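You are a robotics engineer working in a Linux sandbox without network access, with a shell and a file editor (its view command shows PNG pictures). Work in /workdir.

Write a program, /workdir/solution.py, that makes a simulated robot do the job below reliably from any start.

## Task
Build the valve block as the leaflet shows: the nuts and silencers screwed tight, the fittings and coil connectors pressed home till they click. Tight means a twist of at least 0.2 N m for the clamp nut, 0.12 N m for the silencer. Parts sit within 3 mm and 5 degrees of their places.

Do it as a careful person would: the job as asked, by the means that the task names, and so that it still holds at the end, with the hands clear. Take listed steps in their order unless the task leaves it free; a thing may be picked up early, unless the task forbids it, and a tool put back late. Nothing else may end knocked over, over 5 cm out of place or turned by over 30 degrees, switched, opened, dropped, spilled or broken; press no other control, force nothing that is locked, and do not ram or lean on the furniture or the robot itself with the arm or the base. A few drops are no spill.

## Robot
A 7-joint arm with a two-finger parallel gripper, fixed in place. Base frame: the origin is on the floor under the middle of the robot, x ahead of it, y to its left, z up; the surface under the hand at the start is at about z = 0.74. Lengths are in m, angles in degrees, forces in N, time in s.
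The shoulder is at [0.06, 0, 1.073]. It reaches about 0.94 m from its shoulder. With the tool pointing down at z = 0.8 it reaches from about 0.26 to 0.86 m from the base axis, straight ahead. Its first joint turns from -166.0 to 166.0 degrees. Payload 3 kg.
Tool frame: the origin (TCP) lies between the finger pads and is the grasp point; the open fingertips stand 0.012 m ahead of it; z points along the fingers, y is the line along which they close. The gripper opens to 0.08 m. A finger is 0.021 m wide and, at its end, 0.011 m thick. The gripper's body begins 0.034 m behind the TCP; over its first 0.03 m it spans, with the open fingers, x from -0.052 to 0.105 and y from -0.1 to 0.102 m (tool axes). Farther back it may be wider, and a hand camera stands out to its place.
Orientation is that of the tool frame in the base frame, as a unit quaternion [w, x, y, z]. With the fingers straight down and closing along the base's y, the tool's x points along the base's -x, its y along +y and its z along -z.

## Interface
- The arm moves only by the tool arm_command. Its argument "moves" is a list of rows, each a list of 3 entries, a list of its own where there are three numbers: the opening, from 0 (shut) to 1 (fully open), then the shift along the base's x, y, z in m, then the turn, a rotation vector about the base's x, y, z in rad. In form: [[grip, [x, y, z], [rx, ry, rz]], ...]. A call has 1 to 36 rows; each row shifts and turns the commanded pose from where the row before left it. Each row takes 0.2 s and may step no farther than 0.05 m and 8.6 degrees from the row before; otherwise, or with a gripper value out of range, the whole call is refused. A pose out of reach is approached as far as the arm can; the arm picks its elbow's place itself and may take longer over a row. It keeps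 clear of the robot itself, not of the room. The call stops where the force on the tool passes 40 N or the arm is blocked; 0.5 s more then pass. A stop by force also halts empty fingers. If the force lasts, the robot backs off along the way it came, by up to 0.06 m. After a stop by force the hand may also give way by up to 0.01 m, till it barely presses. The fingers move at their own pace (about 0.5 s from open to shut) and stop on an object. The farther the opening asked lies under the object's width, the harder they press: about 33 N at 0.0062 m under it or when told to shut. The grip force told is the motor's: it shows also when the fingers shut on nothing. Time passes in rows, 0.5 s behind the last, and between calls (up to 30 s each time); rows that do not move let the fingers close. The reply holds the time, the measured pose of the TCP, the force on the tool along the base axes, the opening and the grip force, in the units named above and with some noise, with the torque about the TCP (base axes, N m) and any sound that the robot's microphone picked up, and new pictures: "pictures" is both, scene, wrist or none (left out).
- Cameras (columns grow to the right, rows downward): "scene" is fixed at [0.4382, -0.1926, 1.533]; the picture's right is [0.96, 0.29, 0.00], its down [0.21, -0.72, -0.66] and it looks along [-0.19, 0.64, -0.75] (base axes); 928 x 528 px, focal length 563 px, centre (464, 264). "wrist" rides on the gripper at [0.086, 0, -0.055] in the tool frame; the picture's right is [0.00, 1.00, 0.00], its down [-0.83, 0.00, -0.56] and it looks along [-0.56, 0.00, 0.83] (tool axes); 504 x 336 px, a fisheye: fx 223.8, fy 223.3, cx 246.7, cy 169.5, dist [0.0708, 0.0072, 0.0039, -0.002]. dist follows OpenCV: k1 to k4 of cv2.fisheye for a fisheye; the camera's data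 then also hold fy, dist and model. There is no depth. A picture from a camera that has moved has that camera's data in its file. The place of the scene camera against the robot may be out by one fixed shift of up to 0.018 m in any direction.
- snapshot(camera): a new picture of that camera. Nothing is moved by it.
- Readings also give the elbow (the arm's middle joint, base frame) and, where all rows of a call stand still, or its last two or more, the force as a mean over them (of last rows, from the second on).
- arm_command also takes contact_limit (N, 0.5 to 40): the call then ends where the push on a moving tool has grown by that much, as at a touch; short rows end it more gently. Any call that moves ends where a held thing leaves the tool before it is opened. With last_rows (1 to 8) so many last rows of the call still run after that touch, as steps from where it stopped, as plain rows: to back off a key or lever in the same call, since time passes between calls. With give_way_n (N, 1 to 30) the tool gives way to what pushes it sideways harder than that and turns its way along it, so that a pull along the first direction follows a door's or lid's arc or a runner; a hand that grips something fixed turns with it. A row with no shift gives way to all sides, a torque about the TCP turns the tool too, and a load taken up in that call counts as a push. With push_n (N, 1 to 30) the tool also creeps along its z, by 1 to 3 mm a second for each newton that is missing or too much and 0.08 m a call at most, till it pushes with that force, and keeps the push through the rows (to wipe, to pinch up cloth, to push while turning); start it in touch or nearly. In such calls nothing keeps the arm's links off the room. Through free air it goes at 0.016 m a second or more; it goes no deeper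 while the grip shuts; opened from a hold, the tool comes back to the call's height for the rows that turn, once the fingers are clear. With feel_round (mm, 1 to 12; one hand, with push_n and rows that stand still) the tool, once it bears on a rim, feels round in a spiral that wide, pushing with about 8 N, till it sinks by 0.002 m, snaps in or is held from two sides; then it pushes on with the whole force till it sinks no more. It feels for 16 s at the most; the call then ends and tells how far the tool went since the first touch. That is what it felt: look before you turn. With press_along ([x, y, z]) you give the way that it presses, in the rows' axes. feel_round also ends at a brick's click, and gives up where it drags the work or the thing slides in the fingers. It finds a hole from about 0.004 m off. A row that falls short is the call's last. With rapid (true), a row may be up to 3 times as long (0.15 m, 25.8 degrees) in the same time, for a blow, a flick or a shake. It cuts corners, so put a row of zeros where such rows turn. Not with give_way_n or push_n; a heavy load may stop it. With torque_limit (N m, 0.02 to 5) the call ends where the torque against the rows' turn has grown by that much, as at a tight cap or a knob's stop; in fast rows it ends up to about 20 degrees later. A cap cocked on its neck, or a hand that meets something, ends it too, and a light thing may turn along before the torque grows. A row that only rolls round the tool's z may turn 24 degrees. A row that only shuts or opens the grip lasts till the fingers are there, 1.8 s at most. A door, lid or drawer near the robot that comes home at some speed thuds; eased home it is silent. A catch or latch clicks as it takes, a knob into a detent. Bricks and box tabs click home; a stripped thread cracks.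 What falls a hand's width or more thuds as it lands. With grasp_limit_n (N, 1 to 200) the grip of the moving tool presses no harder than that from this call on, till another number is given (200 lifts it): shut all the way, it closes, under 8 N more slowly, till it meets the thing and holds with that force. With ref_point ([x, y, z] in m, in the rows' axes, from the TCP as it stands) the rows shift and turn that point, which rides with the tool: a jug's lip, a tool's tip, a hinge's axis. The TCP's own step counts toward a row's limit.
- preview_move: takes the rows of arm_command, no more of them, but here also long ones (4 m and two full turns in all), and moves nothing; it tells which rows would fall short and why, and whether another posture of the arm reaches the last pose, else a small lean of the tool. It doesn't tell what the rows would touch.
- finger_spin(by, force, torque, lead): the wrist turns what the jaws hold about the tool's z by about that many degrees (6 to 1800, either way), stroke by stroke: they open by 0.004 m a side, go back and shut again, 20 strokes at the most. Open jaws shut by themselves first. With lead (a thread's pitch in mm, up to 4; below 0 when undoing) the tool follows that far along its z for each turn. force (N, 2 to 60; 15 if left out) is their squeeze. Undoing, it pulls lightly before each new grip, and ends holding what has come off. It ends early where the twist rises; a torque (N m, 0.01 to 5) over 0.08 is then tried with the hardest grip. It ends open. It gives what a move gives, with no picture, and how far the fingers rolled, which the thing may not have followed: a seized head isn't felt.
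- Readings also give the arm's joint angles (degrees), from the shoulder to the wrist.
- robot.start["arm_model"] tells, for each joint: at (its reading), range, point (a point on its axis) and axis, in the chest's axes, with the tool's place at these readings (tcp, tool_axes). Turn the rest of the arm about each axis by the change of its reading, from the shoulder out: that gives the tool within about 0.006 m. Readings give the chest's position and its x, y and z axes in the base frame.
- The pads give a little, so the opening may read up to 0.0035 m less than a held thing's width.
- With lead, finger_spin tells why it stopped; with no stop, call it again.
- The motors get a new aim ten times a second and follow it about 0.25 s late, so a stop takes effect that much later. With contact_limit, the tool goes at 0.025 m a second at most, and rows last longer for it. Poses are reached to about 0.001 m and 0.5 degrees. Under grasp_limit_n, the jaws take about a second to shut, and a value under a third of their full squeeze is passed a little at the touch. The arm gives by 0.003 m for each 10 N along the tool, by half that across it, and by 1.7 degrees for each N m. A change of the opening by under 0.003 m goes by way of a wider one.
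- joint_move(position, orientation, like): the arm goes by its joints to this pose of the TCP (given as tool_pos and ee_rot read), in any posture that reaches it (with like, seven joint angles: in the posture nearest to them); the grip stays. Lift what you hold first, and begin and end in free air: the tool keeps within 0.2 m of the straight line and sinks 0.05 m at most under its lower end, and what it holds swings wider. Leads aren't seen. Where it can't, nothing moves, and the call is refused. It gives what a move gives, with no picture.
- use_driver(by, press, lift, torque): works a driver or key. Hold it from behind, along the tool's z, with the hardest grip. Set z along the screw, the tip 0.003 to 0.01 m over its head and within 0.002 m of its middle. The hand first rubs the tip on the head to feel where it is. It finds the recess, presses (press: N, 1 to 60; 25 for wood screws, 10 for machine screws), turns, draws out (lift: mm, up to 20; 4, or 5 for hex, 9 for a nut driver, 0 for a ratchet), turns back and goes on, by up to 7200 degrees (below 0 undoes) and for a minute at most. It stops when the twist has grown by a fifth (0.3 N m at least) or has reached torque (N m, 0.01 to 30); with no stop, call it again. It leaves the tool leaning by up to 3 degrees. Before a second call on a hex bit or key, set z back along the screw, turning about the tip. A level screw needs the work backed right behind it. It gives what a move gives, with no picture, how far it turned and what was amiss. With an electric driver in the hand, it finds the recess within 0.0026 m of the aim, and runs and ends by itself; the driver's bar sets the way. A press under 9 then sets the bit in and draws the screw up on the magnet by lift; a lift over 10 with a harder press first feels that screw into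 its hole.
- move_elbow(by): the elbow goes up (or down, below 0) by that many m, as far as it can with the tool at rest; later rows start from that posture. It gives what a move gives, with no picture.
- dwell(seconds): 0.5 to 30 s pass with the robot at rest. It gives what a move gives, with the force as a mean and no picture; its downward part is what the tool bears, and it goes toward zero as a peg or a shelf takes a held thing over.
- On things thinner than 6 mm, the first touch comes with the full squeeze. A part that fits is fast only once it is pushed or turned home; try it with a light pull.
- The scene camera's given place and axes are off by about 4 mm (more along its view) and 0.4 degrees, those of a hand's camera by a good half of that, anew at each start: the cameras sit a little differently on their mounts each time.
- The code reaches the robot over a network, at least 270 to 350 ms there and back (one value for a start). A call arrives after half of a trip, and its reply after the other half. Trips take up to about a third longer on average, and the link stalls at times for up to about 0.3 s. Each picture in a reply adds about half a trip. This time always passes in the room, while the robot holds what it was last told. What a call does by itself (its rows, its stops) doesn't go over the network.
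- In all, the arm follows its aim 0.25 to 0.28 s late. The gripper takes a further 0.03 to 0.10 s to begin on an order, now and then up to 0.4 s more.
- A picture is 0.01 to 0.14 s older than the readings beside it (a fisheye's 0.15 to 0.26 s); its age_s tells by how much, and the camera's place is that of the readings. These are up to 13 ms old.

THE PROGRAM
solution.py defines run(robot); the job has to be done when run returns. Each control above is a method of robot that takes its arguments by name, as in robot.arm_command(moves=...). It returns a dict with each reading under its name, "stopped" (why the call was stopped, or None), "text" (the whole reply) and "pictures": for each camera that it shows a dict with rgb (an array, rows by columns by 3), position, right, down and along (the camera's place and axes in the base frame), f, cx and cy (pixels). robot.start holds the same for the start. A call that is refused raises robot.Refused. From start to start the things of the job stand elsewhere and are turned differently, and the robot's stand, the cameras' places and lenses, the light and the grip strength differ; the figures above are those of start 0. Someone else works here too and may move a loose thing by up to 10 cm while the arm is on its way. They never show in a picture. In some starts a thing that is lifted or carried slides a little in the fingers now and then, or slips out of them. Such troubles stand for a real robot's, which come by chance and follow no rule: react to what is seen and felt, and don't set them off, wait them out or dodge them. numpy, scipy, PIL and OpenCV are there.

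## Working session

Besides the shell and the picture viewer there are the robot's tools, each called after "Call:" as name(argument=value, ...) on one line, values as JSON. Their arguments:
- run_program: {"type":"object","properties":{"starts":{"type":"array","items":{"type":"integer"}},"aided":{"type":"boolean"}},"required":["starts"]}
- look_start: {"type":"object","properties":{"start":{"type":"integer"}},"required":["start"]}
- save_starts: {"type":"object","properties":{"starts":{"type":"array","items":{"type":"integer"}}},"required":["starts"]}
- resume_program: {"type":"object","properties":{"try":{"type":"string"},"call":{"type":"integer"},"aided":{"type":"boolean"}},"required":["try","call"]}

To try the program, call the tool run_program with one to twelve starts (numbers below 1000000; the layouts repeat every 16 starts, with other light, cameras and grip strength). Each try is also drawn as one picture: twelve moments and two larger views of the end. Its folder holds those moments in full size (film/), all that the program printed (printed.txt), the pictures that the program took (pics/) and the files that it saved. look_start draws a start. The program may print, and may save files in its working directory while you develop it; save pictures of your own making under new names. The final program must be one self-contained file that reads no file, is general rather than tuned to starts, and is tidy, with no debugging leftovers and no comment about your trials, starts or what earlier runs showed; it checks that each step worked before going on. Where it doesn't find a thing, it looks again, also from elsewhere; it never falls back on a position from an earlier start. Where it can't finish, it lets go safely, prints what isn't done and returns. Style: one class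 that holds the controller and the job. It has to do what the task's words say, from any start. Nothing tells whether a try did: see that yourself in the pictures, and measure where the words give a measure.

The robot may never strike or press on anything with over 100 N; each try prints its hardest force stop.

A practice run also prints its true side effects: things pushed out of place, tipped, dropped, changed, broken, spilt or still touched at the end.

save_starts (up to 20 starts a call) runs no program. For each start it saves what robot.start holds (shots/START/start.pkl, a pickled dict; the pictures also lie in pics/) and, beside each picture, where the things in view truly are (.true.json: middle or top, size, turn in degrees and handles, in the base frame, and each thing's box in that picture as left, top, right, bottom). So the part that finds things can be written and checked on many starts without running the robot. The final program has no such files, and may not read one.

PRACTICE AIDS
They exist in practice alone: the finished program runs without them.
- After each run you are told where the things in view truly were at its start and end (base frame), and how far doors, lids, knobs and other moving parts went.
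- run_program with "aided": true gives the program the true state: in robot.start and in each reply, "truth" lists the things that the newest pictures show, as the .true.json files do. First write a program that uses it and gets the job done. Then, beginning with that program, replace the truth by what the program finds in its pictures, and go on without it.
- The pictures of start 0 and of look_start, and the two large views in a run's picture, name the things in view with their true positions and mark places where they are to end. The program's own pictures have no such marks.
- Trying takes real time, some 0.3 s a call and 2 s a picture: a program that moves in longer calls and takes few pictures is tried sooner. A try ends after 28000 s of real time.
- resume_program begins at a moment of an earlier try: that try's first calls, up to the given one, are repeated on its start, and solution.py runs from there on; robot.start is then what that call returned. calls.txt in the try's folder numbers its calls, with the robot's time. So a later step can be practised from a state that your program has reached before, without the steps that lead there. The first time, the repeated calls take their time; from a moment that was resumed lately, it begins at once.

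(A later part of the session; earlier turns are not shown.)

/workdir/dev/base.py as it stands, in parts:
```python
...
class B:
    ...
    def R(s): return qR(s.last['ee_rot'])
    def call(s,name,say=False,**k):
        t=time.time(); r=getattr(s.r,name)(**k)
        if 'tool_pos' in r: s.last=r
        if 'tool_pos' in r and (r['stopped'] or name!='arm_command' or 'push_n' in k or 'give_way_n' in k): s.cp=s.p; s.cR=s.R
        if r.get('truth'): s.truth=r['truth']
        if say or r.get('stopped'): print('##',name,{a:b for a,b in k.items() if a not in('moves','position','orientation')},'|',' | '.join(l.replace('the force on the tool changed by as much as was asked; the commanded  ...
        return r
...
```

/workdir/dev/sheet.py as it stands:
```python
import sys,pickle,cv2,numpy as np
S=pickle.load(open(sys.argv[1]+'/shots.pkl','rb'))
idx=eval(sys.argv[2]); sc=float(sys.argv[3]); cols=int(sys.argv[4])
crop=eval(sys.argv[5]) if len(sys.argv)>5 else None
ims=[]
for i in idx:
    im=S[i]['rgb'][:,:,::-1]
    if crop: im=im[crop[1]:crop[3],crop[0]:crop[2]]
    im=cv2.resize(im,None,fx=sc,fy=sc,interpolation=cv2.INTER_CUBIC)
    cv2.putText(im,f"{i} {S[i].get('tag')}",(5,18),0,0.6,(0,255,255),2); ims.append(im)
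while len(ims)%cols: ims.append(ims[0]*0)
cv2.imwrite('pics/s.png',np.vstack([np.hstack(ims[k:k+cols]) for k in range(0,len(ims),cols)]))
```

```bash
cd /workdir; cat runs/011_start15/printed.txt | cut -c1-330; tail -2 runs/011_start15/calls.txt; python3 dev/sheet.py runs/011_start15 "range(1,13)" 1 4
```

```text
[{'name': 'valve manifold', 'centre': [0.407, 0.357, 0.78], 'size': [0.296, 0.114, 0.081], 'yaw': -45.0, 'tilt': 0, 'foot_top_z': [0.74, 0.821]}]
--- valves
## arm_command {} | t: 11.9 | tool_pos: [0.3117, 0.5398, 0.7611] | force: [0.9, 1.3, -0.1] | mean force: [-0.03, 0.02, -0.09] | torque: [-0.01, 0.01, -0.01] | width: 0.0559 | grasp_force: 28.1
## arm_command {'contact_limit': 4} | t: 19.0 | tool_pos: [0.3807, 0.4078, 0.7991] | force: [-0.2, -0.4, -0.7] | torque: [-0.02, 0.01, 0.02] | width: 0.0559 | grasp_force: 28.1 | stopped in row 5: TOUCH
## arm_command {'push_n': 6} | t: 20.7 | tool_pos: [0.3807, 0.4079, 0.7991] | force: [0.0, -0.4, 5.1] | mean force: [-0.59, -1.14, 3.96] | torque: [-0.09, 0.08, -0.02] | width: 0.0559 | grasp_force: 28.4
## arm_command {'push_n': 12} | t: 22.3 | tool_pos: [0.3807, 0.408, 0.7991] | force: [0.4, -0.6, 10.5] | mean force: [0.11, -1.7, 10.28] | torque: [-0.14, 0.19, 0.02] | width: 0.0559 | grasp_force: 28.1
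   above seat 5.9
## arm_command {} | t: 26.0 | tool_pos: [0.3806, 0.4081, 0.7991] | force: [0.0, 0.2, 1.2] | mean force: [0.1, -0.07, 0.1] | torque: [0.01, 0.0, 0.0] | width: 0.0707 | grasp_force: 0.0
    solenoid valve [([0.38, 0.407, 0.794], -45.0, 0)]
SHORT ['chest position: [-0.0, -0.0, 1.073]', 'chest axes: [[1.0, 0.0, 0.0], [0.0, 1.0, 0.0], [0.0, 0.0, 1.0]]'] [-0.0017  0.0001 -0.0053]
SHORT ['chest position: [-0.0, -0.0, 1.073]', 'chest axes: [[1.0, 0.0, 0.0], [0.0, 1.0, 0.0], [0.0, 0.0, 1.0]]'] [ 0.002  -0.0033 -0.0023]
## arm_command {} | t: 38.4 | tool_pos: [0.582, 0.4767, 0.7597] | force: [0.5, 0.5, 0.0] | mean force: [-0.13, 0.04, 0.1] | torque: [0.02, 0.03, 0.0] | width: 0.0558 | grasp_force: 28.3
SHORT ['chest position: [-0.0, -0.0, 1.073]', 'chest axes: [[1.0, 0.0, 0.0], [0.0, 1.0, 0.0], [0.0, 0.0, 1.0]]'] [0.00210253 0.00337006 0.0023    ]
## arm_command {'contact_limit': 4} | t: 46.9 | tool_pos: [0.4556, 0.3304, 0.7975] | force: [0.7, -0.8, -0.6] | torque: [0.0, -0.01, -0.04] | width: 0.0558 | grasp_force: 27.7 | stopped in row 6: TOUCH
## arm_command {'push_n': 6} | t: 48.5 | tool_pos: [0.4569, 0.3294, 0.7958] | force: [1.9, -2.7, 3.2] | mean force: [0.91, -2.6, 3.02] | torque: [-0.02, -0.07, -0.01] | width: 0.0558 | grasp_force: 28.4
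## arm_command {'push_n': 12} | t: 50.1 | tool_pos: [0.4573, 0.3291, 0.7906] | force: [-0.8, -7.5, 11.8] | mean force: [1.83, -4.83, 5.61] | torque: [0.07, -0.09, -0.04] | width: 0.0558 | grasp_force: 28.6
   above seat -2.6
## arm_command {} | t: 53.4 | tool_pos: [0.4573, 0.3291, 0.7906] | force: [-0.7, 0.6, -0.1] | mean force: [-0.01, -0.13, 0.02] | torque: [0.0, 0.0, 0.02] | width: 0.0701 | grasp_force: 0.2
    solenoid valve [([0.456, 0.33, 0.794], -45.0, 0)]
SHORT ['chest position: [-0.0, -0.0, 1.073]', 'chest axes: [[1.0, 0.0, 0.0], [0.0, 1.0, 0.0], [0.0, 0.0, 1.0]]'] [-0.0008  0.0025 -0.0066]
--- bar
    clamp bar [([0.526, 0.429, 0.757], -48.0, 0)]
SHORT ['chest position: [-0.0, -0.0, 1.073]', 'chest axes: [[1.0, 0.0, 0.0], [0.0, 1.0, 0.0], [0.0, 0.0, 1.0]]'] [-0.00165304 -0.00365484  0.0016    ]
## arm_command {'contact_limit': 5} | t: 69.7 | tool_pos: [0.5321, 0.4243, 0.7833] | force: [-0.8, -0.6, 0.7] | torque: [-0.06, 0.04, 0.0] | width: 0.0358 | grasp_force: 0.0 | stopped in row 1: TOUCH
## arm_command {} | t: 70.9 | tool_pos: [0.5321, 0.4242, 0.7834] | force: [-0.3, 0.3, 0.5] | mean force: [-0.21, -0.16, 0.33] | torque: [-0.01, 0.01, 0.0] | width: 0.0 | grasp_force: 21.9
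SHORT ['chest position: [-0.0, -0.0, 1.073]', 'chest axes: [[1.0, 0.0, 0.0], [0.0, 1.0, 0.0], [0.0, 0.0, 1.0]]'] [0.0005 0.001  0.0039]
## arm_command {} | t: 74.3 | tool_pos: [0.5326, 0.4252, 0.8839] | force: [0.2, 0.4, 0.2] | mean force: [0.01, 0.12, 0.15] | torque: [-0.04, -0.01, 0.01] | width: 0.0 | grasp_force: 21.7
    clamp bar [([0.526, 0.429, 0.757], -48.0, 0)]
## arm_command {'contact_limit': 4} | t: 81.6 | tool_pos: [0.4193, 0.3575, 0.8058] | force: [0.2, 0.7, -1.4] | torque: [0.0, -0.01, -0.05] | width: 0.0 | grasp_force: 21.7
## arm_command {'push_n': 6} | t: 83.2 | tool_pos: [0.4191, 0.3572, 0.7961] | force: [-1.0, -0.5, 0.4] | mean force: [-0.04, 0.13, -0.26] | torque: [-0.01, 0.01, -0.05] | width: 0.0 | grasp_force: 21.9
## arm_command {'push_n': 12} | t: 84.9 | tool_pos: [0.4191, 0.3575, 0.79] | force: [-3.5, -2.7, 13.5] | mean force: [-2.67, -2.3, 9.44] | torque: [-0.15, 0.05, -0.02] | width: 0.0 | grasp_force: 22.0
   above seat -20.2
    clamp bar []
## arm_command {} | t: 88.6 | tool_pos: [0.4191, 0.3573, 0.7902] | force: [-0.2, -0.2, 0.5] | mean force: [-0.64, -0.55, 1.56] | torque: [0.01, 0.02, -0.01] | width: 0.0259 | grasp_force: 0.0
    clamp bar []
SHORT ['chest position: [-0.0, -0.0, 1.073]', 'chest axes: [[1.0, 0.0, 0.0], [0.0, 1.0, 0.0], [0.0, 0.0, 1.0]]'] [ 0.0006 -0.0014 -0.005 ]
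--- nut
## arm_command {} | t: 100.3 | tool_pos: [0.6952, 0.4044, 0.7541] | force: [0.3, 0.5, 0.1] | mean force: [0.1, 0.19, -0.11] | torque: [0.01, 0.0, 0.01] | width: 0.0268 | grasp_force: 28.5
SHORT ['chest position: [-0.0, -0.0, 1.073]', 'chest axes: [[1.0, 0.0, 0.0], [0.0, 1.0, 0.0], [0.0, 0.0, 1.0]]'] [-0.0018  0.0047 -0.0041]
    clamp nut [([0.692, 0.406, 0.87], 66.0, 0)]
SHORT ['chest position: [-0.0, -0.0, 1.073]', 'chest axes: [[1.0, 0.0, 0.0], [0.0, 1.0, 0.0], [0.0, 0.0, 1.0]]'] [-0.00065332 -0.00408882  0.0057    ]
## arm_command {'contact_limit': 4} | t: 109.8 | tool_pos: [0.4825, 0.2921, 0.8348] | force: [-0.2, 0.1, 0.2] | torque: [-0.01, 0.0, -0.02] | width: 0.0268 | grasp_force: 28.0 | stopped in row 4: TOUCH
## arm_command {'push_n': 4} | t: 111.4 | tool_pos: [0.4826, 0.2934, 0.8339] | force: [-1.0, 2.8, 2.6] | mean force: [-0.34, 0.52, 2.31] | torque: [0.04, -0.01, 0.0] | width: 0.0268 | grasp_force: 27.8
   above seat 11.4
    clamp nut [([0.482, 0.295, 0.828], -49.0, 1)]
69 111.4 s arm_command
70 111.7 s snapshot
```

View /workdir/pics/s.png

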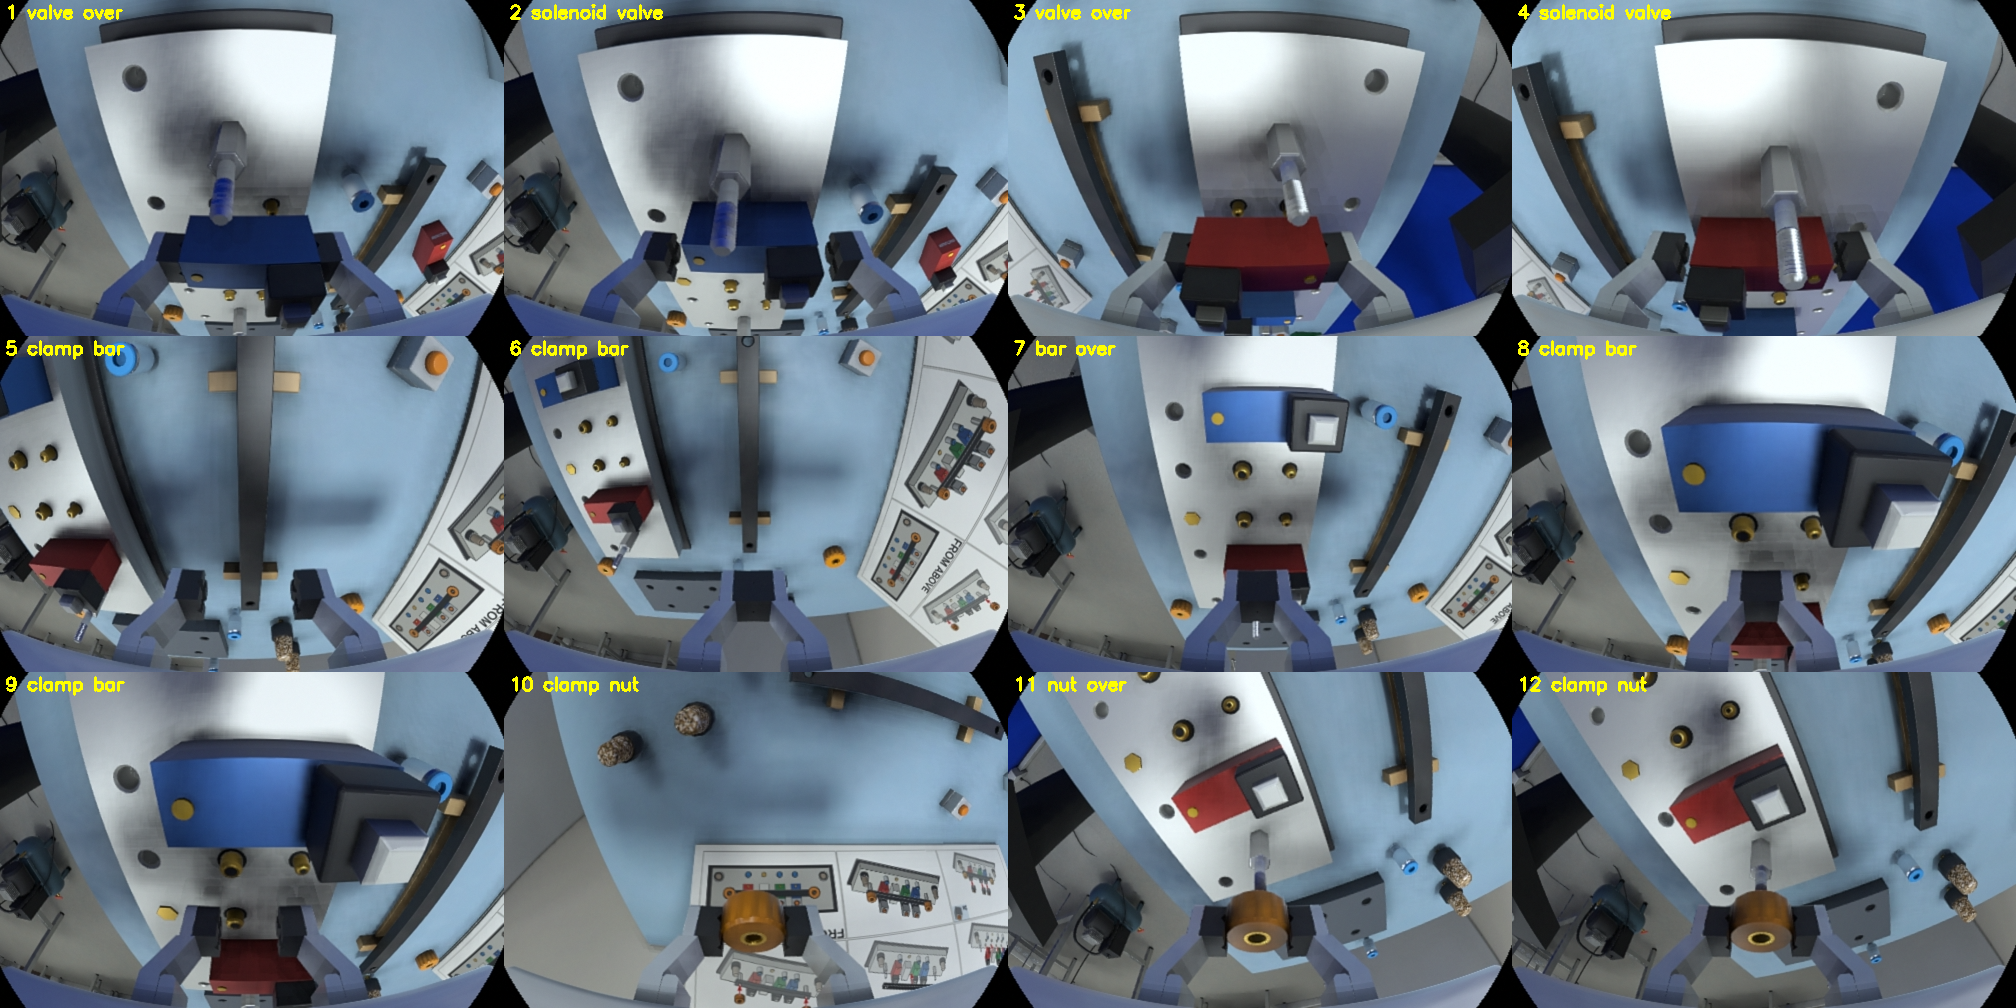

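```bash
cd /workdir; cat > dev/e3.py <<'E'
def run(robot):
    b=B(robot); cp=b.p; cR=b.R
    def mv(d,w=(0,0,0),n=1,hold=0,tag='',**k):
        nonlocal cp,cR
        d=np.array(d,float); w=np.radians(w)
        r=b.call('arm_command',moves=[[1,list(d/n),list(w/n)]]*n+[[1,[0,0,0],[0,0,0]]]*hold,**k)
        cp=cp+d; cR=Rot.from_rotvec(w).as_matrix()@cR
        print(tag,d*1000,np.degrees(w),n,hold,'err',((b.p-cp)*1000).round(1),np.degrees(Rot.from_matrix(b.R@cR.T).as_rotvec()).round(2),'q3',b.last['joint angles'][2],'t',b.last['t'])
    mv([0,0,0])
    mv(np.array([0.42,0.33,0.95])-cp,(0,0,45),10); mv([0,0,0]); mv([0,0,0],n=5); mv([0,0,0],n=15)
    for d,w in (([-.1,.1,0],-60),([.25,-.05,0],80),([-.15,-.05,0],70),([0,0,0],-160)):
        mv(d,(0,0,w),20); mv([0,0,0],n=5)
        mv([0,0,-.05],n=2); mv([0,0,0],n=5); mv([0,0,-.02],n=4);mv([0,0,-.01],n=4,contact_limit=5)
        for e in (.001,.001,-.001,-.001,-.001,.001): mv([e,0,0],hold=1)
        mv([0,0,.08],n=2)
E
cat dev/base.py dev/e3.py > solution.py
```

```text
(no output)
```

Call:
run_program(starts=[15,31,47,63])

```text
start 15: the program ran to its end; ended at 98 s after 57 calls; force stops 0; side effects: none; picture: runs/012_start15/film.png
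truly, at the start (base frame, m): solenoid valve middle [0.314, 0.538, 0.763], turned -17.0 degrees; solenoid valve middle [0.132, 0.525, 0.763], turned 113.0 degrees; blanking block middle [0.417, 0.596, 0.753], turned -96.0 degrees; solenoid valve middle [0.58, 0.48, 0.763], turned -116.0 degrees; clamp bar middle [0.526, 0.429, 0.757], turned -48.0 degrees; clamp nut middle [0.695, 0.402, 0.748], turned 67.0 degrees; clamp nut middle [0.477, 0.164, 0.748], turned -85.0 degrees; silencer middle [0.723, 0.294, 0.763], turned 58.0 degrees; silencer middle [0.669, 0.326, 0.763], turned -102.0 degrees; push-in fitting middle [0.612, 0.311, 0.756], turned 104.0 degrees; push-in fitting middle [0.679, 0.181, 0.756], turned 160.0 degrees; push-in fitting middle [0.429, 0.454, 0.756], turned 158.0 degrees; coil connector middle [0.231, 0.506, 0.753], turned -109.0 degrees; coil connector middle [0.344, 0.653, 0.753], turned 69.0 degrees; coil connector middle [0.53, 0.554, 0.753], turned -70.0 degrees; parts holder middle [0.598, 0.201, 0.748], turned -45.0 degrees
truly, at the end (base frame, m): solenoid valve middle [0.314, 0.538, 0.763], turned -17.0 degrees; solenoid valve middle [0.132, 0.525, 0.763], turned 113.0 degrees; blanking block middle [0.417, 0.596, 0.753], turned -96.0 degrees; solenoid valve middle [0.58, 0.48, 0.763], turned -116.0 degrees; clamp bar middle [0.526, 0.429, 0.757], turned -48.0 degrees; clamp nut middle [0.695, 0.402, 0.748], turned 67.0 degrees; clamp nut middle [0.477, 0.164, 0.748], turned -85.0 degrees; silencer middle [0.723, 0.294, 0.763], turned 58.0 degrees; silencer middle [0.669, 0.326, 0.763], turned -102.0 degrees; push-in fitting middle [0.612, 0.311, 0.756], turned 104.0 degrees; push-in fitting middle [0.679, 0.181, 0.756],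 turned 160.0 degrees; push-in fitting middle [0.429, 0.454, 0.756], turned 158.0 degrees; coil connector middle [0.231, 0.506, 0.753], turned -109.0 degrees; coil connector middle [0.344, 0.653, 0.753], turned 69.0 degrees; coil connector middle [0.53, 0.554, 0.753], turned -70.0 degrees; valve manifold middle [0.407, 0.357, 0.78], turned -45.0 degrees
 0.1  -0.  ] q3 8.9 t 50.3
 [-1.  0.  0.] [0. 0. 0.] 1 1 err [-1.2  0.8  0. ] [-0.06  0.1  -0.  ] q3 8.9 t 51.5
 [1. 0. 0.] [0. 0. 0.] 1 1 err [-0.3  1.3 -0.3] [-0.06  0.1  -0.  ] q3 8.9 t 52.8
 [ 0.  0. 80.] [0. 0. 0.] 2 0 err [ 0.2  0.8 -1.8] [-0.06  0.1  -0.  ] q3 10.1 t 54.2
 [-150.  -50.    0.] [ 0.  0. 70.] 20 0 err [-1.4  0.4  0.1] [ 0.21 -0.09  0.08] q3 20.7 t 59.0
 [0. 0. 0.] [0. 0. 0.] 5 0 err [-1.2  0.3  0.1] [ 0.21 -0.09 -0.03] q3 20.7 t 60.8
 [  0.   0. -50.] [0. 0. 0.] 2 0 err [-1.5  1.6  2. ] [ 0.21 -0.09 -0.18] q3 20.3 t 62.1
 [0. 0. 0.] [0. 0. 0.] 5 0 err [-1.6  1.3  1.5] [ 0.21 -0.09 -0.18] q3 20.3 t 63.9
 [  0.   0. -20.] [0. 0. 0.] 4 0 err [-0.4  0.8  1.1] [ 0.11 -0.04 -0.13] q3 19.7 t 65.5
 [  0.   0. -10.] [0. 0. 0.] 4 0 err [ 0.3 -0.   0.4] [ 0.11 -0.04 -0.03] q3 19.3 t 67.2
 [1. 0. 0.] [0. 0. 0.] 1 1 err [0.4 0.5 0.7] [ 0.21 -0.09 -0.18] q3 19.3 t 68.4
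 [1. 0. 0.] [0. 0. 0.] 1 1 err [ 0.9  1.  -0.2] [ 0.21 -0.09 -0.03] q3 19.2 t 69.6
 [-1.  0.  0.] [0. 0. 0.] 1 1 err [ 0.6  0.5 -0.1] [ 0.21 -0.09 -0.03] q3 19.2 t 70.9
 [-1.  0.  0.] [0. 0. 0.] 1 1 err [0.8 0.2 0.8] [ 0.21 -0.09 -0.18] q3 19.3 t 72.1
 [-1.  0.  0.] [0. 0. 0.] 1 1 err [ 0.8  0.1 -0.2] [ 0.21 -0.09 -0.03] q3 19.3 t 73.3
 [1. 0. 0.] [0. 0. 0.] 1 1 err [-0.2  0.1 -0.1] [ 0.21 -0.09 -0.03] q3 19.3 t 74.6
 [ 0.  0. 80.] [0. 0. 0.] 2 0 err [ 0.8  0.2 -1.5] [ 0.21 -0.09 -0.03] q3 21.3 t 75.8
 [0. 0. 0.] [   0.    0. -160.] 20 0 err [-0.5 -0.   0.4] [-0.02 -0.11 -0.18] q3 21.2 t 80.7
 [0. 0. 0.] [0. 0. 0.] 5 0 err [-0.5  0.2  0.4] [-0.02 -0.11  0.04] q3 21.2 t 82.5
 [  0.   0. -50.] [0. 0. 0.] 2 0 err [-1.2  1.6 -1.4] [-0.02 -0.11  0.04] q3 20.7 t 83.7
 [0. 0. 0.] [0. 0. 0.] 5 0 err [-1.1  1.6 -1.6] [-0.02 -0.11  0.04] q3 20.7 t 85.6
 [  0.   0. -20.] [0. 0. 0.] 4 0 err [ 0.3  1.2 -0.5] [-0.02 -0.11  0.04] q3 20.0 t 87.2
 [  0.   0. -10.] [0. 0. 0.] 4 0 err [0.3 1.2 0.1] [-0.02 -0.11  0.04] q3 19.5 t 88.8
 [1. 0. 0.] [0. 0. 0.] 1 1 err [0.3 1.6 0.5] [-0.02 -0.11  0.04] q3 19.5 t 90.1
 [1. 0. 0.] [0. 0. 0.] 1 1 err [0.6 0.8 1.2] [-0.02 -0.11  0.04] q3 19.5 t 91.3
 [-1.  0.  0.] [0. 0. 0.] 1 1 err [0.6 0.5 0.1] [-0.02 -0.11  0.04] q3 19.5 t 92.5
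 [-1.  0.  0.] [0. 0. 0.] 1 1 err [0.6 0.4 0.2] [-0.02 -0.11  0.04] q3 19.5 t 93.8
 [-1.  0.  0.] [0. 0. 0.] 1 1 err [-0.1  1.   0.2] [-0.02 -0.11  0.04] q3 19.6 t 95.0
 [1. 0. 0.] [0. 0. 0.] 1 1 err [-0.5 -0.1  0.2] [-0.02 -0.11  0.04] q3 19.6 t 96.2
 [ 0.  0. 80.] [0. 0. 0.] 2 0 err [-0.9 -0.4 -0.5] [ 0.09 -0.14  0.04] q3 21.4 t 97.5

start 31: the program ran to its end; ended at 105 s after 57 calls; force stops 0; side effects: none; picture: runs/012_start31/film.png
truly, at the start (base frame, m): solenoid valve middle [0.314, 0.538, 0.763], turned -17.0 degrees; solenoid valve middle [0.132, 0.525, 0.763], turned 113.0 degrees; blanking block middle [0.417, 0.596, 0.753], turned -96.0 degrees; solenoid valve middle [0.58, 0.48, 0.763], turned -116.0 degrees; clamp bar middle [0.526, 0.429, 0.757], turned -48.0 degrees; clamp nut middle [0.695, 0.402, 0.748], turned 67.0 degrees; clamp nut middle [0.477, 0.164, 0.748], turned -85.0 degrees; silencer middle [0.723, 0.294, 0.763], turned 58.0 degrees; silencer middle [0.669, 0.326, 0.763], turned -102.0 degrees; push-in fitting middle [0.612, 0.311, 0.756], turned 104.0 degrees; push-in fitting middle [0.679, 0.181, 0.756], turned 160.0 degrees; push-in fitting middle [0.429, 0.454, 0.756], turned 158.0 degrees; coil connector middle [0.231, 0.506, 0.753], turned -109.0 degrees; coil connector middle [0.344, 0.653, 0.753], turned 69.0 degrees; coil connector middle [0.53, 0.554, 0.753], turned -70.0 degrees; parts holder middle [0.598, 0.201, 0.748], turned -45.0 degrees
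truly, at the end (base frame, m): solenoid valve middle [0.314, 0.538, 0.763], turned -17.0 degrees; solenoid valve middle [0.132, 0.525, 0.763], turned 113.0 degrees; blanking block middle [0.417, 0.596, 0.753], turned -96.0 degrees; solenoid valve middle [0.58, 0.48, 0.763], turned -116.0 degrees; clamp bar middle [0.526, 0.429, 0.757], turned -48.0 degrees; clamp nut middle [0.695, 0.402, 0.748], turned 67.0 degrees; clamp nut middle [0.477, 0.164, 0.748], turned -85.0 degrees; silencer middle [0.723, 0.294, 0.763], turned 58.0 degrees; silencer middle [0.669, 0.326, 0.763], turned -102.0 degrees; push-in fitting middle [0.612, 0.311, 0.756], turned 104.0 degrees; push-in fitting middle [0.679, 0.181, 0.756], turned 160.0 degrees; push-in fitting middle [0.429, 0.454, 0.756], turned 158.0 degrees; coil connector middle [0.231, 0.506, 0.753], turned -109.0 degrees; coil connector middle [0.344, 0.653, 0.753], turned 69.0 degrees; coil connector middle [0.53, 0.554, 0.753], turned -70.0 degrees; valve manifold middle [0.407, 0.357, 0.78], turned -45.0 degrees
r [-0.1  0.1 -0.1] [-0.22  0.13 -0.  ] q3 22.3 t 54.3
 [-1.  0.  0.] [0. 0. 0.] 1 1 err [-0.1 -0.1 -0.1] [-0.22  0.13 -0.  ] q3 22.3 t 55.6
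 [1. 0. 0.] [0. 0. 0.] 1 1 err [ 0.2 -0.2 -0.2] [-0.22  0.13 -0.07] q3 22.3 t 57.0
 [ 0.  0. 80.] [0. 0. 0.] 2 0 err [-1.  -0.3 -0.5] [-0.1  -0.06 -0.  ] q3 24.9 t 58.5
 [-150.  -50.    0.] [ 0.  0. 70.] 20 0 err [ 1.1  0.5 -1.5] [ 0.06 -0.15  0.08] q3 38.3 t 63.5
 [0. 0. 0.] [0. 0. 0.] 5 0 err [ 1.2  0.6 -1.4] [-0.04 -0.11 -0.03] q3 38.3 t 65.4
 [  0.   0. -50.] [0. 0. 0.] 2 0 err [ 0.1  1.2 -1.1] [-0.04 -0.11 -0.03] q3 36.8 t 66.8
 [0. 0. 0.] [0. 0. 0.] 5 0 err [ 0.   1.1 -1.1] [-0.04 -0.11 -0.03] q3 36.8 t 68.7
 [  0.   0. -20.] [0. 0. 0.] 4 0 err [ 1.   1.5 -0.5] [-0.04 -0.11 -0.03] q3 35.3 t 70.5
 [  0.   0. -10.] [0. 0. 0.] 4 0 err [-0.5 -0.1 -0.4] [-0.04 -0.11 -0.03] q3 34.4 t 72.2
 [1. 0. 0.] [0. 0. 0.] 1 1 err [-0.2 -0.3 -0.5] [-0.04 -0.11 -0.03] q3 34.3 t 73.6
 [1. 0. 0.] [0. 0. 0.] 1 1 err [-0.2 -0.3 -0.8] [-0.04 -0.11 -0.03] q3 34.3 t 75.0
 [-1.  0.  0.] [0. 0. 0.] 1 1 err [ 0.7 -0.3 -0.8] [-0.04 -0.11 -0.03] q3 34.3 t 76.2
 [-1.  0.  0.] [0. 0. 0.] 1 1 err [ 0.7 -0.3 -0.6] [-0.04 -0.11 -0.03] q3 34.3 t 77.6
 [-1.  0.  0.] [0. 0. 0.] 1 1 err [0.4 1.  0.3] [-0.04 -0.11 -0.03] q3 34.5 t 78.9
 [1. 0. 0.] [0. 0. 0.] 1 1 err [ 0.3 -0.4  0.2] [-0.04 -0.11 -0.03] q3 34.4 t 80.3
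 [ 0.  0. 80.] [0. 0. 0.] 2 0 err [0.4 1.1 0.3] [ 0.06 -0.15 -0.03] q3 38.8 t 81.7
 [0. 0. 0.] [   0.    0. -160.] 20 0 err [ 0.3  0.3 -0.1] [ 0.02  0.11 -0.29] q3 36.4 t 86.6
 [0. 0. 0.] [0. 0. 0.] 5 0 err [ 0.3  0.4 -0.1] [0.02 0.11 0.04] q3 36.4 t 88.5
 [  0.   0. -50.] [0. 0. 0.] 2 0 err [-0.1  0.7  1.7] [0.02 0.11 0.04] q3 35.1 t 89.9
 [0. 0. 0.] [0. 0. 0.] 5 0 err [0.  0.5 1.8] [0.02 0.11 0.04] q3 35.1 t 91.8
 [  0.   0. -20.] [0. 0. 0.] 4 0 err [0.4 0.8 0.3] [0.14 0.09 0.04] q3 37.0 t 93.5
 [  0.   0. -10.] [0. 0. 0.] 4 0 err [0.3 0.3 0. ] [0.14 0.09 0.04] q3 35.9 t 95.3
 [1. 0. 0.] [0. 0. 0.] 1 1 err [ 0.3 -0.8 -0.7] [0.14 0.09 0.04] q3 35.7 t 96.7
 [1. 0. 0.] [0. 0. 0.] 1 1 err [-0.6  0.3 -0.7] [0.02 0.11 0.04] q3 35.7 t 98.1
 [-1.  0.  0.] [0. 0. 0.] 1 1 err [ 0.3  0.2 -0.7] [0.14 0.09 0.04] q3 35.7 t 99.5
 [-1.  0.  0.] [0. 0. 0.] 1 1 err [ 0.2  0.1 -0.6] [0.02 0.11 0.04] q3 35.8 t 100.8
 [-1.  0.  0.] [0. 0. 0.] 1 1 err [0.5 0.3 0.3] [0.02 0.11 0.04] q3 35.9 t 102.2
 [1. 0. 0.] [0. 0. 0.] 1 1 err [ 0.4  0.2 -0.7] [0.14 0.09 0.04] q3 35.7 t 103.4
 [ 0.  0. 80.] [0. 0. 0.] 2 0 err [ 0.5 -0.7 -0.8] [0.14 0.09 0.04] q3 40.1 t 104.7

start 47: the program ran to its end; ended at 98 s after 57 calls; force stops 0; side effects: none; picture: runs/012_start47/film.png
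truly, at the start (base frame, m): solenoid valve middle [0.314, 0.538, 0.763], turned -17.0 degrees; solenoid valve middle [0.132, 0.525, 0.763], turned 113.0 degrees; blanking block middle [0.417, 0.596, 0.753], turned -96.0 degrees; solenoid valve middle [0.58, 0.48, 0.763], turned -116.0 degrees; clamp bar middle [0.526, 0.429, 0.757], turned -48.0 degrees; clamp nut middle [0.695, 0.402, 0.748], turned 67.0 degrees; clamp nut middle [0.477, 0.164, 0.748], turned -85.0 degrees; silencer middle [0.723, 0.294, 0.763], turned 58.0 degrees; silencer middle [0.669, 0.326, 0.763], turned -102.0 degrees; push-in fitting middle [0.612, 0.311, 0.756], turned 104.0 degrees; push-in fitting middle [0.679, 0.181, 0.756], turned 160.0 degrees; push-in fitting middle [0.429, 0.454, 0.756], turned 158.0 degrees; coil connector middle [0.231, 0.506, 0.753], turned -109.0 degrees; coil connector middle [0.344, 0.653, 0.753], turned 69.0 degrees; coil connector middle [0.53, 0.554, 0.753], turned -70.0 degrees; parts holder middle [0.598, 0.201, 0.748], turned -45.0 degrees
truly, at the end (base frame, m): solenoid valve middle [0.314, 0.538, 0.763], turned -17.0 degrees; solenoid valve middle [0.132, 0.525, 0.763], turned 113.0 degrees; blanking block middle [0.417, 0.596, 0.753], turned -96.0 degrees; solenoid valve middle [0.58, 0.48, 0.763], turned -116.0 degrees; clamp bar middle [0.526, 0.429, 0.757], turned -48.0 degrees; clamp nut middle [0.695, 0.402, 0.748], turned 67.0 degrees; clamp nut middle [0.477, 0.164, 0.748], turned -85.0 degrees; silencer middle [0.723, 0.294, 0.763], turned 58.0 degrees; silencer middle [0.669, 0.326, 0.763], turned -102.0 degrees; push-in fitting middle [0.612, 0.311, 0.756], turned 104.0 degrees; push-in fitting middle [0.679, 0.181, 0.756],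 turned 160.0 degrees; push-in fitting middle [0.429, 0.454, 0.756], turned 158.0 degrees; coil connector middle [0.231, 0.506, 0.753], turned -109.0 degrees; coil connector middle [0.344, 0.653, 0.753], turned 69.0 degrees; coil connector middle [0.53, 0.554, 0.753], turned -70.0 degrees; valve manifold middle [0.407, 0.357, 0.78], turned -45.0 degrees
] [-0.06  0.1  -0.  ] q3 20.8 t 50.6
 [-1.  0.  0.] [0. 0. 0.] 1 1 err [0.7 0.4 0.7] [-0.06  0.1  -0.  ] q3 20.8 t 51.8
 [1. 0. 0.] [0. 0. 0.] 1 1 err [ 0.4 -0.6  0.5] [-0.06  0.1  -0.  ] q3 20.8 t 53.1
 [ 0.  0. 80.] [0. 0. 0.] 2 0 err [ 0.1 -0.6 -1.1] [ 0.    0.   -0.07] q3 23.2 t 54.3
 [-150.  -50.    0.] [ 0.  0. 70.] 20 0 err [-0.5 -0.  -0.9] [0.   0.   0.08] q3 36.2 t 59.2
 [0. 0. 0.] [0. 0. 0.] 5 0 err [-0.3  0.2 -0.8] [ 0.    0.   -0.03] q3 36.2 t 61.1
 [  0.   0. -50.] [0. 0. 0.] 2 0 err [ 0.   0.4 -1.3] [ 0.    0.   -0.03] q3 34.8 t 62.3
 [0. 0. 0.] [0. 0. 0.] 5 0 err [ 0.1  0.1 -1.3] [ 0.    0.   -0.03] q3 34.8 t 64.2
 [  0.   0. -20.] [0. 0. 0.] 4 0 err [ 1.2  1.5 -1.3] [ 0.    0.   -0.03] q3 33.4 t 65.8
 [  0.   0. -10.] [0. 0. 0.] 4 0 err [0.  1.1 0.4] [ 0.04  0.11 -0.03] q3 32.7 t 67.5
 [1. 0. 0.] [0. 0. 0.] 1 1 err [-0.9  1.1  0.6] [ 0.    0.   -0.03] q3 32.8 t 68.7
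 [1. 0. 0.] [0. 0. 0.] 1 1 err [-0.6  1.1  0.8] [ 0.    0.   -0.03] q3 32.7 t 70.0
 [-1.  0.  0.] [0. 0. 0.] 1 1 err [ 0.2  1.2 -0.2] [ 0.    0.   -0.03] q3 32.6 t 71.2
 [-1.  0.  0.] [0. 0. 0.] 1 1 err [ 0.3 -0.1 -0.3] [ 0.    0.   -0.03] q3 32.7 t 72.5
 [-1.  0.  0.] [0. 0. 0.] 1 1 err [ 0.3 -0.1 -0.5] [ 0.    0.   -0.03] q3 32.7 t 73.8
 [1. 0. 0.] [0. 0. 0.] 1 1 err [ 0.4 -0.  -0.4] [ 0.04  0.11 -0.03] q3 32.7 t 75.0
 [ 0.  0. 80.] [0. 0. 0.] 2 0 err [-0.2  0.9  3.5] [ 0.    0.   -0.03] q3 36.8 t 76.3
 [0. 0. 0.] [   0.    0. -160.] 20 0 err [-0.3 -0.4  1.5] [ 0.29 -0.3  -0.41] q3 34.5 t 81.1
 [0. 0. 0.] [0. 0. 0.] 5 0 err [ 0.  -0.1  0.2] [ 0.31 -0.19 -0.18] q3 34.6 t 83.0
 [  0.   0. -50.] [0. 0. 0.] 2 0 err [2.3 1.5 0.3] [ 0.22 -0.05 -0.18] q3 33.2 t 84.3
 [0. 0. 0.] [0. 0. 0.] 5 0 err [1.9 1.2 0. ] [ 0.11 -0.02 -0.18] q3 33.2 t 86.1
 [  0.   0. -20.] [0. 0. 0.] 4 0 err [0.4 1.3 0.5] [ 0.02  0.11 -0.18] q3 32.0 t 87.8
 [  0.   0. -10.] [0. 0. 0.] 4 0 err [-0.2  0.2  0.5] [ 0.11 -0.02 -0.18] q3 31.2 t 89.5
 [1. 0. 0.] [0. 0. 0.] 1 1 err [0.3 0.5 1. ] [ 0.02  0.11 -0.18] q3 31.1 t 90.7
 [1. 0. 0.] [0. 0. 0.] 1 1 err [0.2 0.4 1.1] [ 0.02  0.11 -0.18] q3 31.1 t 92.0
 [-1.  0.  0.] [0. 0. 0.] 1 1 err [0.3 0.2 1.2] [ 0.11 -0.02 -0.18] q3 31.1 t 93.3
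 [-1.  0.  0.] [0. 0. 0.] 1 1 err [1.3 0.2 1.1] [ 0.11 -0.02 -0.18] q3 31.1 t 94.5
 [-1.  0.  0.] [0. 0. 0.] 1 1 err [1.2 0.2 1. ] [ 0.11 -0.02 -0.18] q3 31.2 t 95.8
 [1. 0. 0.] [0. 0. 0.] 1 1 err [ 0.2 -0.8  1. ] [ 0.11 -0.02 -0.18] q3 31.2 t 97.0
 [ 0.  0. 80.] [0. 0. 0.] 2 0 err [-2.  -2.1  1.9] [ 0.11 -0.02 -0.18] q3 34.5 t 98.3

start 63: the program ran to its end; ended at 99 s after 57 calls; force stops 0; side effects: none; picture: runs/012_start63/film.png
truly, at the start (base frame, m): solenoid valve middle [0.314, 0.538, 0.763], turned -17.0 degrees; solenoid valve middle [0.132, 0.525, 0.763], turned 113.0 degrees; blanking block middle [0.417, 0.596, 0.753], turned -96.0 degrees; solenoid valve middle [0.58, 0.48, 0.763], turned -116.0 degrees; clamp bar middle [0.526, 0.429, 0.757], turned -48.0 degrees; clamp nut middle [0.695, 0.402, 0.748], turned 67.0 degrees; clamp nut middle [0.477, 0.164, 0.748], turned -85.0 degrees; silencer middle [0.723, 0.294, 0.763], turned 58.0 degrees; silencer middle [0.668, 0.326, 0.763], turned -102.0 degrees; push-in fitting middle [0.611, 0.312, 0.756], turned 104.0 degrees; push-in fitting middle [0.679, 0.181, 0.756], turned 160.0 degrees; push-in fitting middle [0.429, 0.454, 0.756], turned 158.0 degrees; coil connector middle [0.231, 0.506, 0.753], turned -109.0 degrees; coil connector middle [0.344, 0.653, 0.753], turned 69.0 degrees; coil connector middle [0.53, 0.554, 0.753], turned -70.0 degrees; parts holder middle [0.598, 0.202, 0.748], turned -45.0 degrees
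truly, at the end (base frame, m): solenoid valve middle [0.314, 0.538, 0.763], turned -17.0 degrees; solenoid valve middle [0.132, 0.525, 0.763], turned 113.0 degrees; blanking block middle [0.417, 0.596, 0.753], turned -96.0 degrees; solenoid valve middle [0.58, 0.48, 0.763], turned -116.0 degrees; clamp bar middle [0.526, 0.429, 0.757], turned -48.0 degrees; clamp nut middle [0.695, 0.402, 0.748], turned 67.0 degrees; clamp nut middle [0.477, 0.164, 0.748], turned -85.0 degrees; silencer middle [0.723, 0.294, 0.763], turned 58.0 degrees; silencer middle [0.668, 0.326, 0.763], turned -102.0 degrees; push-in fitting middle [0.611, 0.312, 0.756], turned 104.0 degrees; push-in fitting middle [0.679, 0.181, 0.756], turned 160.0 degrees; push-in fitting middle [0.429, 0.454, 0.756], turned 158.0 degrees; coil connector middle [0.231, 0.506, 0.753], turned -109.0 degrees; coil connector middle [0.344, 0.653, 0.753], turned 69.0 degrees; coil connector middle [0.53, 0.554, 0.753], turned -70.0 degrees; valve manifold middle [0.407, 0.357, 0.78], turned -45.0 degrees
07] q3 21.1 t 50.7
 [-1.  0.  0.] [0. 0. 0.] 1 1 err [-0.3  0.7  0. ] [-0.1  -0.06 -0.07] q3 21.1 t 51.9
 [1. 0. 0.] [0. 0. 0.] 1 1 err [ 0.2  0.3 -0.3] [ 0.    0.   -0.07] q3 21.1 t 53.1
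 [ 0.  0. 80.] [0. 0. 0.] 2 0 err [0.5 0.5 0. ] [ 0.06 -0.1  -0.07] q3 23.6 t 54.5
 [-150.  -50.    0.] [ 0.  0. 70.] 20 0 err [ 0.2  1.1 -0.2] [ 0.06 -0.15 -0.18] q3 36.6 t 59.4
 [0. 0. 0.] [0. 0. 0.] 5 0 err [ 0.2  1.  -0.3] [-0.04 -0.11 -0.28] q3 36.6 t 61.2
 [  0.   0. -50.] [0. 0. 0.] 2 0 err [-0.7  0.9  0.7] [-0.04 -0.11 -0.28] q3 35.3 t 62.4
 [0. 0. 0.] [0. 0. 0.] 5 0 err [-0.6  0.8  0.9] [-0.04 -0.11 -0.28] q3 35.3 t 64.2
 [  0.   0. -20.] [0. 0. 0.] 4 0 err [ 0.1  0.2 -0.4] [-0.04 -0.11 -0.18] q3 33.9 t 65.9
 [  0.   0. -10.] [0. 0. 0.] 4 0 err [-0.1  0.8 -0.2] [ 0.06 -0.15 -0.28] q3 33.0 t 67.5
 [1. 0. 0.] [0. 0. 0.] 1 1 err [0.2 0.1 0.1] [ 0.06 -0.15 -0.28] q3 33.0 t 68.8
 [1. 0. 0.] [0. 0. 0.] 1 1 err [-0.9  0.1  0.2] [ 0.06 -0.15 -0.28] q3 32.9 t 70.1
 [-1.  0.  0.] [0. 0. 0.] 1 1 err [0.1 0.1 0.1] [ 0.06 -0.15 -0.28] q3 32.9 t 71.3
 [-1.  0.  0.] [0. 0. 0.] 1 1 err [-0.3  0.6  0.1] [ 0.06 -0.15 -0.28] q3 33.0 t 72.5
 [-1.  0.  0.] [0. 0. 0.] 1 1 err [-0.1  0.1 -0.1] [ 0.06 -0.15 -0.28] q3 33.1 t 73.8
 [1. 0. 0.] [0. 0. 0.] 1 1 err [-0.4  0.8  0. ] [ 0.06 -0.15 -0.28] q3 33.0 t 75.0
 [ 0.  0. 80.] [0. 0. 0.] 2 0 err [-0.7  0.5  0. ] [-0.04 -0.11 -0.18] q3 37.1 t 76.3
 [0. 0. 0.] [   0.    0. -160.] 20 0 err [-0.8  0.1  0.2] [ 0.14  0.09 -0.07] q3 34.9 t 81.4
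 [0. 0. 0.] [0. 0. 0.] 5 0 err [-0.8 -0.   0.2] [ 0.11 -0.02 -0.07] q3 34.9 t 83.3
 [  0.   0. -50.] [0. 0. 0.] 2 0 err [-1.1  0.4 -0.5] [0.02 0.11 0.04] q3 33.7 t 84.5
 [0. 0. 0.] [0. 0. 0.] 5 0 err [-1.   0.8  0.2] [ 0.11 -0.02 -0.07] q3 33.7 t 86.3
 [  0.   0. -20.] [0. 0. 0.] 4 0 err [-0.4  0.2  0. ] [0.   0.   0.04] q3 35.4 t 88.0
 [  0.   0. -10.] [0. 0. 0.] 4 0 err [-0.2  0.2  0.6] [ 0.14  0.09 -0.07] q3 34.5 t 89.6
 [1. 0. 0.] [0. 0. 0.] 1 1 err [-0.5  0.9  0.8] [ 0.11 -0.02 -0.07] q3 34.4 t 90.9
 [1. 0. 0.] [0. 0. 0.] 1 1 err [-0.1  0.4  0.7] [ 0.14  0.09 -0.07] q3 34.3 t 92.1
 [-1.  0.  0.] [0. 0. 0.] 1 1 err [-0.6  0.6 -0.2] [ 0.11 -0.02 -0.07] q3 34.3 t 93.4
 [-1.  0.  0.] [0. 0. 0.] 1 1 err [-0.3  0.1 -0.4] [ 0.11 -0.02 -0.07] q3 34.3 t 94.6
 [-1.  0.  0.] [0. 0. 0.] 1 1 err [-0.6  0.5 -0.3] [ 0.11 -0.02 -0.07] q3 34.4 t 95.8
 [1. 0. 0.] [0. 0. 0.] 1 1 err [-0.4 -0.  -0.4] [ 0.14  0.09 -0.07] q3 34.3 t 97.2
 [ 0.  0. 80.] [0. 0. 0.] 2 0 err [-0.5 -0.3  0.3] [ 0.11 -0.02  0.04] q3 38.3 t 98.4
```

```bash
cd /workdir; ls runs; cat runs/012_start15/printed.txt | cut -c1-330
```

```text
003_start11
004_start0
005_start0
006_start1
008_start17
009_start17
010_start17
011_start15
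012_start15
012_start31
012_start47
012_start63
 [0. 0. 0.] [0. 0. 0.] 1 0 err [-0.1  0.1  0. ] [0. 0. 0.] q3 -4.1 t 0.9
 [  22.2  228.5 -129.3] [ 0.  0. 45.] 10 0 err [-2.5  1.4  1.6] [-0.15  0.06 -0.08] q3 5.7 t 4.0
 [0. 0. 0.] [0. 0. 0.] 1 0 err [-2.6  1.3  1.6] [-0.11 -0.04 -0.08] q3 5.7 t 5.0
 [0. 0. 0.] [0. 0. 0.] 5 0 err [-2.7  1.3  1.6] [-0.11 -0.04 -0.08] q3 5.7 t 6.9
 [0. 0. 0.] [0. 0. 0.] 15 0 err [-2.6  1.3  1.6] [-0.11 -0.04 -0.08] q3 5.7 t 10.7
 [-100.  100.    0.] [  0.   0. -60.] 20 0 err [-0.7  1.1 -0.1] [-0.01 -0.11 -0.06] q3 14.0 t 15.5
 [0. 0. 0.] [0. 0. 0.] 5 0 err [-0.6  1.  -0.1] [ 0.    0.   -0.06] q3 14.0 t 17.4
 [  0.   0. -50.] [0. 0. 0.] 2 0 err [-1.2 -0.5  1.8] [-0.01 -0.11 -0.06] q3 13.8 t 18.6
 [0. 0. 0.] [0. 0. 0.] 5 0 err [-1.  -0.8  1.3] [-0.01 -0.11 -0.06] q3 13.7 t 20.4
 [  0.   0. -20.] [0. 0. 0.] 4 0 err [-1.2  1.7  0.7] [-0.01 -0.11 -0.06] q3 13.4 t 22.1
 [  0.   0. -10.] [0. 0. 0.] 4 0 err [0.1 1.7 0. ] [ 0.    0.   -0.06] q3 13.1 t 23.7
 [1. 0. 0.] [0. 0. 0.] 1 1 err [-0.9  1.7  0.2] [-0.01 -0.11 -0.06] q3 13.1 t 24.9
 [1. 0. 0.] [0. 0. 0.] 1 1 err [-0.7  2.1  1.2] [ 0.    0.   -0.06] q3 13.1 t 26.2
 [-1.  0.  0.] [0. 0. 0.] 1 1 err [-0.8  1.6  0.3] [-0.01 -0.11 -0.06] q3 13.1 t 27.4
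 [-1.  0.  0.] [0. 0. 0.] 1 1 err [-0.7  1.6  0.3] [-0.01 -0.11 -0.06] q3 13.1 t 28.6
 [-1.  0.  0.] [0. 0. 0.] 1 1 err [0.3 1.6 0.2] [ 0.    0.   -0.06] q3 13.1 t 29.9
 [1. 0. 0.] [0. 0. 0.] 1 1 err [-0.2  0.3  0.3] [-0.01 -0.11 -0.06] q3 13.1 t 31.1
 [ 0.  0. 80.] [0. 0. 0.] 2 0 err [ 1.4  0.6 -1. ] [ 0.11 -0.01 -0.06] q3 14.5 t 32.4
 [250. -50.   0.] [ 0.  0. 80.] 20 0 err [0.  0.7 1. ] [-0.03  0.25  0.25] q3 9.7 t 37.2
 [0. 0. 0.] [0. 0. 0.] 5 0 err [0.1 1.1 1. ] [-0.06  0.1  -0.  ] q3 9.6 t 39.0
 [  0.   0. -50.] [0. 0. 0.] 2 0 err [1.9 2.1 0.9] [-0.06  0.1  -0.  ] q3 9.2 t 40.3
 [0. 0. 0.] [0. 0. 0.] 5 0 err [1.7 1.8 0.8] [-0.06  0.1  -0.  ] q3 9.2 t 42.1
 [  0.   0. -20.] [0. 0. 0.] 4 0 err [-0.4  1.1 -0.3] [-0.06  0.1  -0.  ] q3 9.0 t 43.7
 [  0.   0. -10.] [0. 0. 0.] 4 0 err [0.1 0.2 0.4] [-0.06  0.1  -0.  ] q3 8.9 t 45.4
 [1. 0. 0.] [0. 0. 0.] 1 1 err [0.1 0.6 0.7] [-0.06  0.1  -0.  ] q3 8.9 t 46.6
 [1. 0. 0.] [0. 0. 0.] 1 1 err [-0.1  0.8  0.7] [-0.06  0.1  -0.  ] q3 8.9 t 47.8
 [-1.  0.  0.] [0. 0. 0.] 1 1 err [-0.2  0.5 -0.3] [-0.06  0.1  -0.  ] q3 8.9 t 49.1
 [-1.  0.  0.] [0. 0. 0.] 1 1 err [-0.3  1.1 -0.2] [-0.06  0.1  -0.  ] q3 8.9 t 50.3
 [-1.  0.  0.] [0. 0. 0.] 1 1 err [-1.2  0.8  0. ] [-0.06  0.1  -0.  ] q3 8.9 t 51.5
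 [1. 0. 0.] [0. 0. 0.] 1 1 err [-0.3  1.3 -0.3] [-0.06  0.1  -0.  ] q3 8.9 t 52.8
 [ 0.  0. 80.] [0. 0. 0.] 2 0 err [ 0.2  0.8 -1.8] [-0.06  0.1  -0.  ] q3 10.1 t 54.2
 [-150.  -50.    0.] [ 0.  0. 70.] 20 0 err [-1.4  0.4  0.1] [ 0.21 -0.09  0.08] q3 20.7 t 59.0
 [0. 0. 0.] [0. 0. 0.] 5 0 err [-1.2  0.3  0.1] [ 0.21 -0.09 -0.03] q3 20.7 t 60.8
 [  0.   0. -50.] [0. 0. 0.] 2 0 err [-1.5  1.6  2. ] [ 0.21 -0.09 -0.18] q3 20.3 t 62.1
 [0. 0. 0.] [0. 0. 0.] 5 0 err [-1.6  1.3  1.5] [ 0.21 -0.09 -0.18] q3 20.3 t 63.9
 [  0.   0. -20.] [0. 0. 0.] 4 0 err [-0.4  0.8  1.1] [ 0.11 -0.04 -0.13] q3 19.7 t 65.5
 [  0.   0. -10.] [0. 0. 0.] 4 0 err [ 0.3 -0.   0.4] [ 0.11 -0.04 -0.03] q3 19.3 t 67.2
 [1. 0. 0.] [0. 0. 0.] 1 1 err [0.4 0.5 0.7] [ 0.21 -0.09 -0.18] q3 19.3 t 68.4
 [1. 0. 0.] [0. 0. 0.] 1 1 err [ 0.9  1.  -0.2] [ 0.21 -0.09 -0.03] q3 19.2 t 69.6
 [-1.  0.  0.] [0. 0. 0.] 1 1 err [ 0.6  0.5 -0.1] [ 0.21 -0.09 -0.03] q3 19.2 t 70.9
 [-1.  0.  0.] [0. 0. 0.] 1 1 err [0.8 0.2 0.8] [ 0.21 -0.09 -0.18] q3 19.3 t 72.1
 [-1.  0.  0.] [0. 0. 0.] 1 1 err [ 0.8  0.1 -0.2] [ 0.21 -0.09 -0.03] q3 19.3 t 73.3
 [1. 0. 0.] [0. 0. 0.] 1 1 err [-0.2  0.1 -0.1] [ 0.21 -0.09 -0.03] q3 19.3 t 74.6
 [ 0.  0. 80.] [0. 0. 0.] 2 0 err [ 0.8  0.2 -1.5] [ 0.21 -0.09 -0.03] q3 21.3 t 75.8
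 [0. 0. 0.] [   0.    0. -160.] 20 0 err [-0.5 -0.   0.4] [-0.02 -0.11 -0.18] q3 21.2 t 80.7
 [0. 0. 0.] [0. 0. 0.] 5 0 err [-0.5  0.2  0.4] [-0.02 -0.11  0.04] q3 21.2 t 82.5
 [  0.   0. -50.] [0. 0. 0.] 2 0 err [-1.2  1.6 -1.4] [-0.02 -0.11  0.04] q3 20.7 t 83.7
 [0. 0. 0.] [0. 0. 0.] 5 0 err [-1.1  1.6 -1.6] [-0.02 -0.11  0.04] q3 20.7 t 85.6
 [  0.   0. -20.] [0. 0. 0.] 4 0 err [ 0.3  1.2 -0.5] [-0.02 -0.11  0.04] q3 20.0 t 87.2
 [  0.   0. -10.] [0. 0. 0.] 4 0 err [0.3 1.2 0.1] [-0.02 -0.11  0.04] q3 19.5 t 88.8
 [1. 0. 0.] [0. 0. 0.] 1 1 err [0.3 1.6 0.5] [-0.02 -0.11  0.04] q3 19.5 t 90.1
 [1. 0. 0.] [0. 0. 0.] 1 1 err [0.6 0.8 1.2] [-0.02 -0.11  0.04] q3 19.5 t 91.3
 [-1.  0.  0.] [0. 0. 0.] 1 1 err [0.6 0.5 0.1] [-0.02 -0.11  0.04] q3 19.5 t 92.5
 [-1.  0.  0.] [0. 0. 0.] 1 1 err [0.6 0.4 0.2] [-0.02 -0.11  0.04] q3 19.5 t 93.8
 [-1.  0.  0.] [0. 0. 0.] 1 1 err [-0.1  1.   0.2] [-0.02 -0.11  0.04] q3 19.6 t 95.0
 [1. 0. 0.] [0. 0. 0.] 1 1 err [-0.5 -0.1  0.2] [-0.02 -0.11  0.04] q3 19.6 t 96.2
 [ 0.  0. 80.] [0. 0. 0.] 2 0 err [-0.9 -0.4 -0.5] [ 0.09 -0.14  0.04] q3 21.4 t 97.5
```

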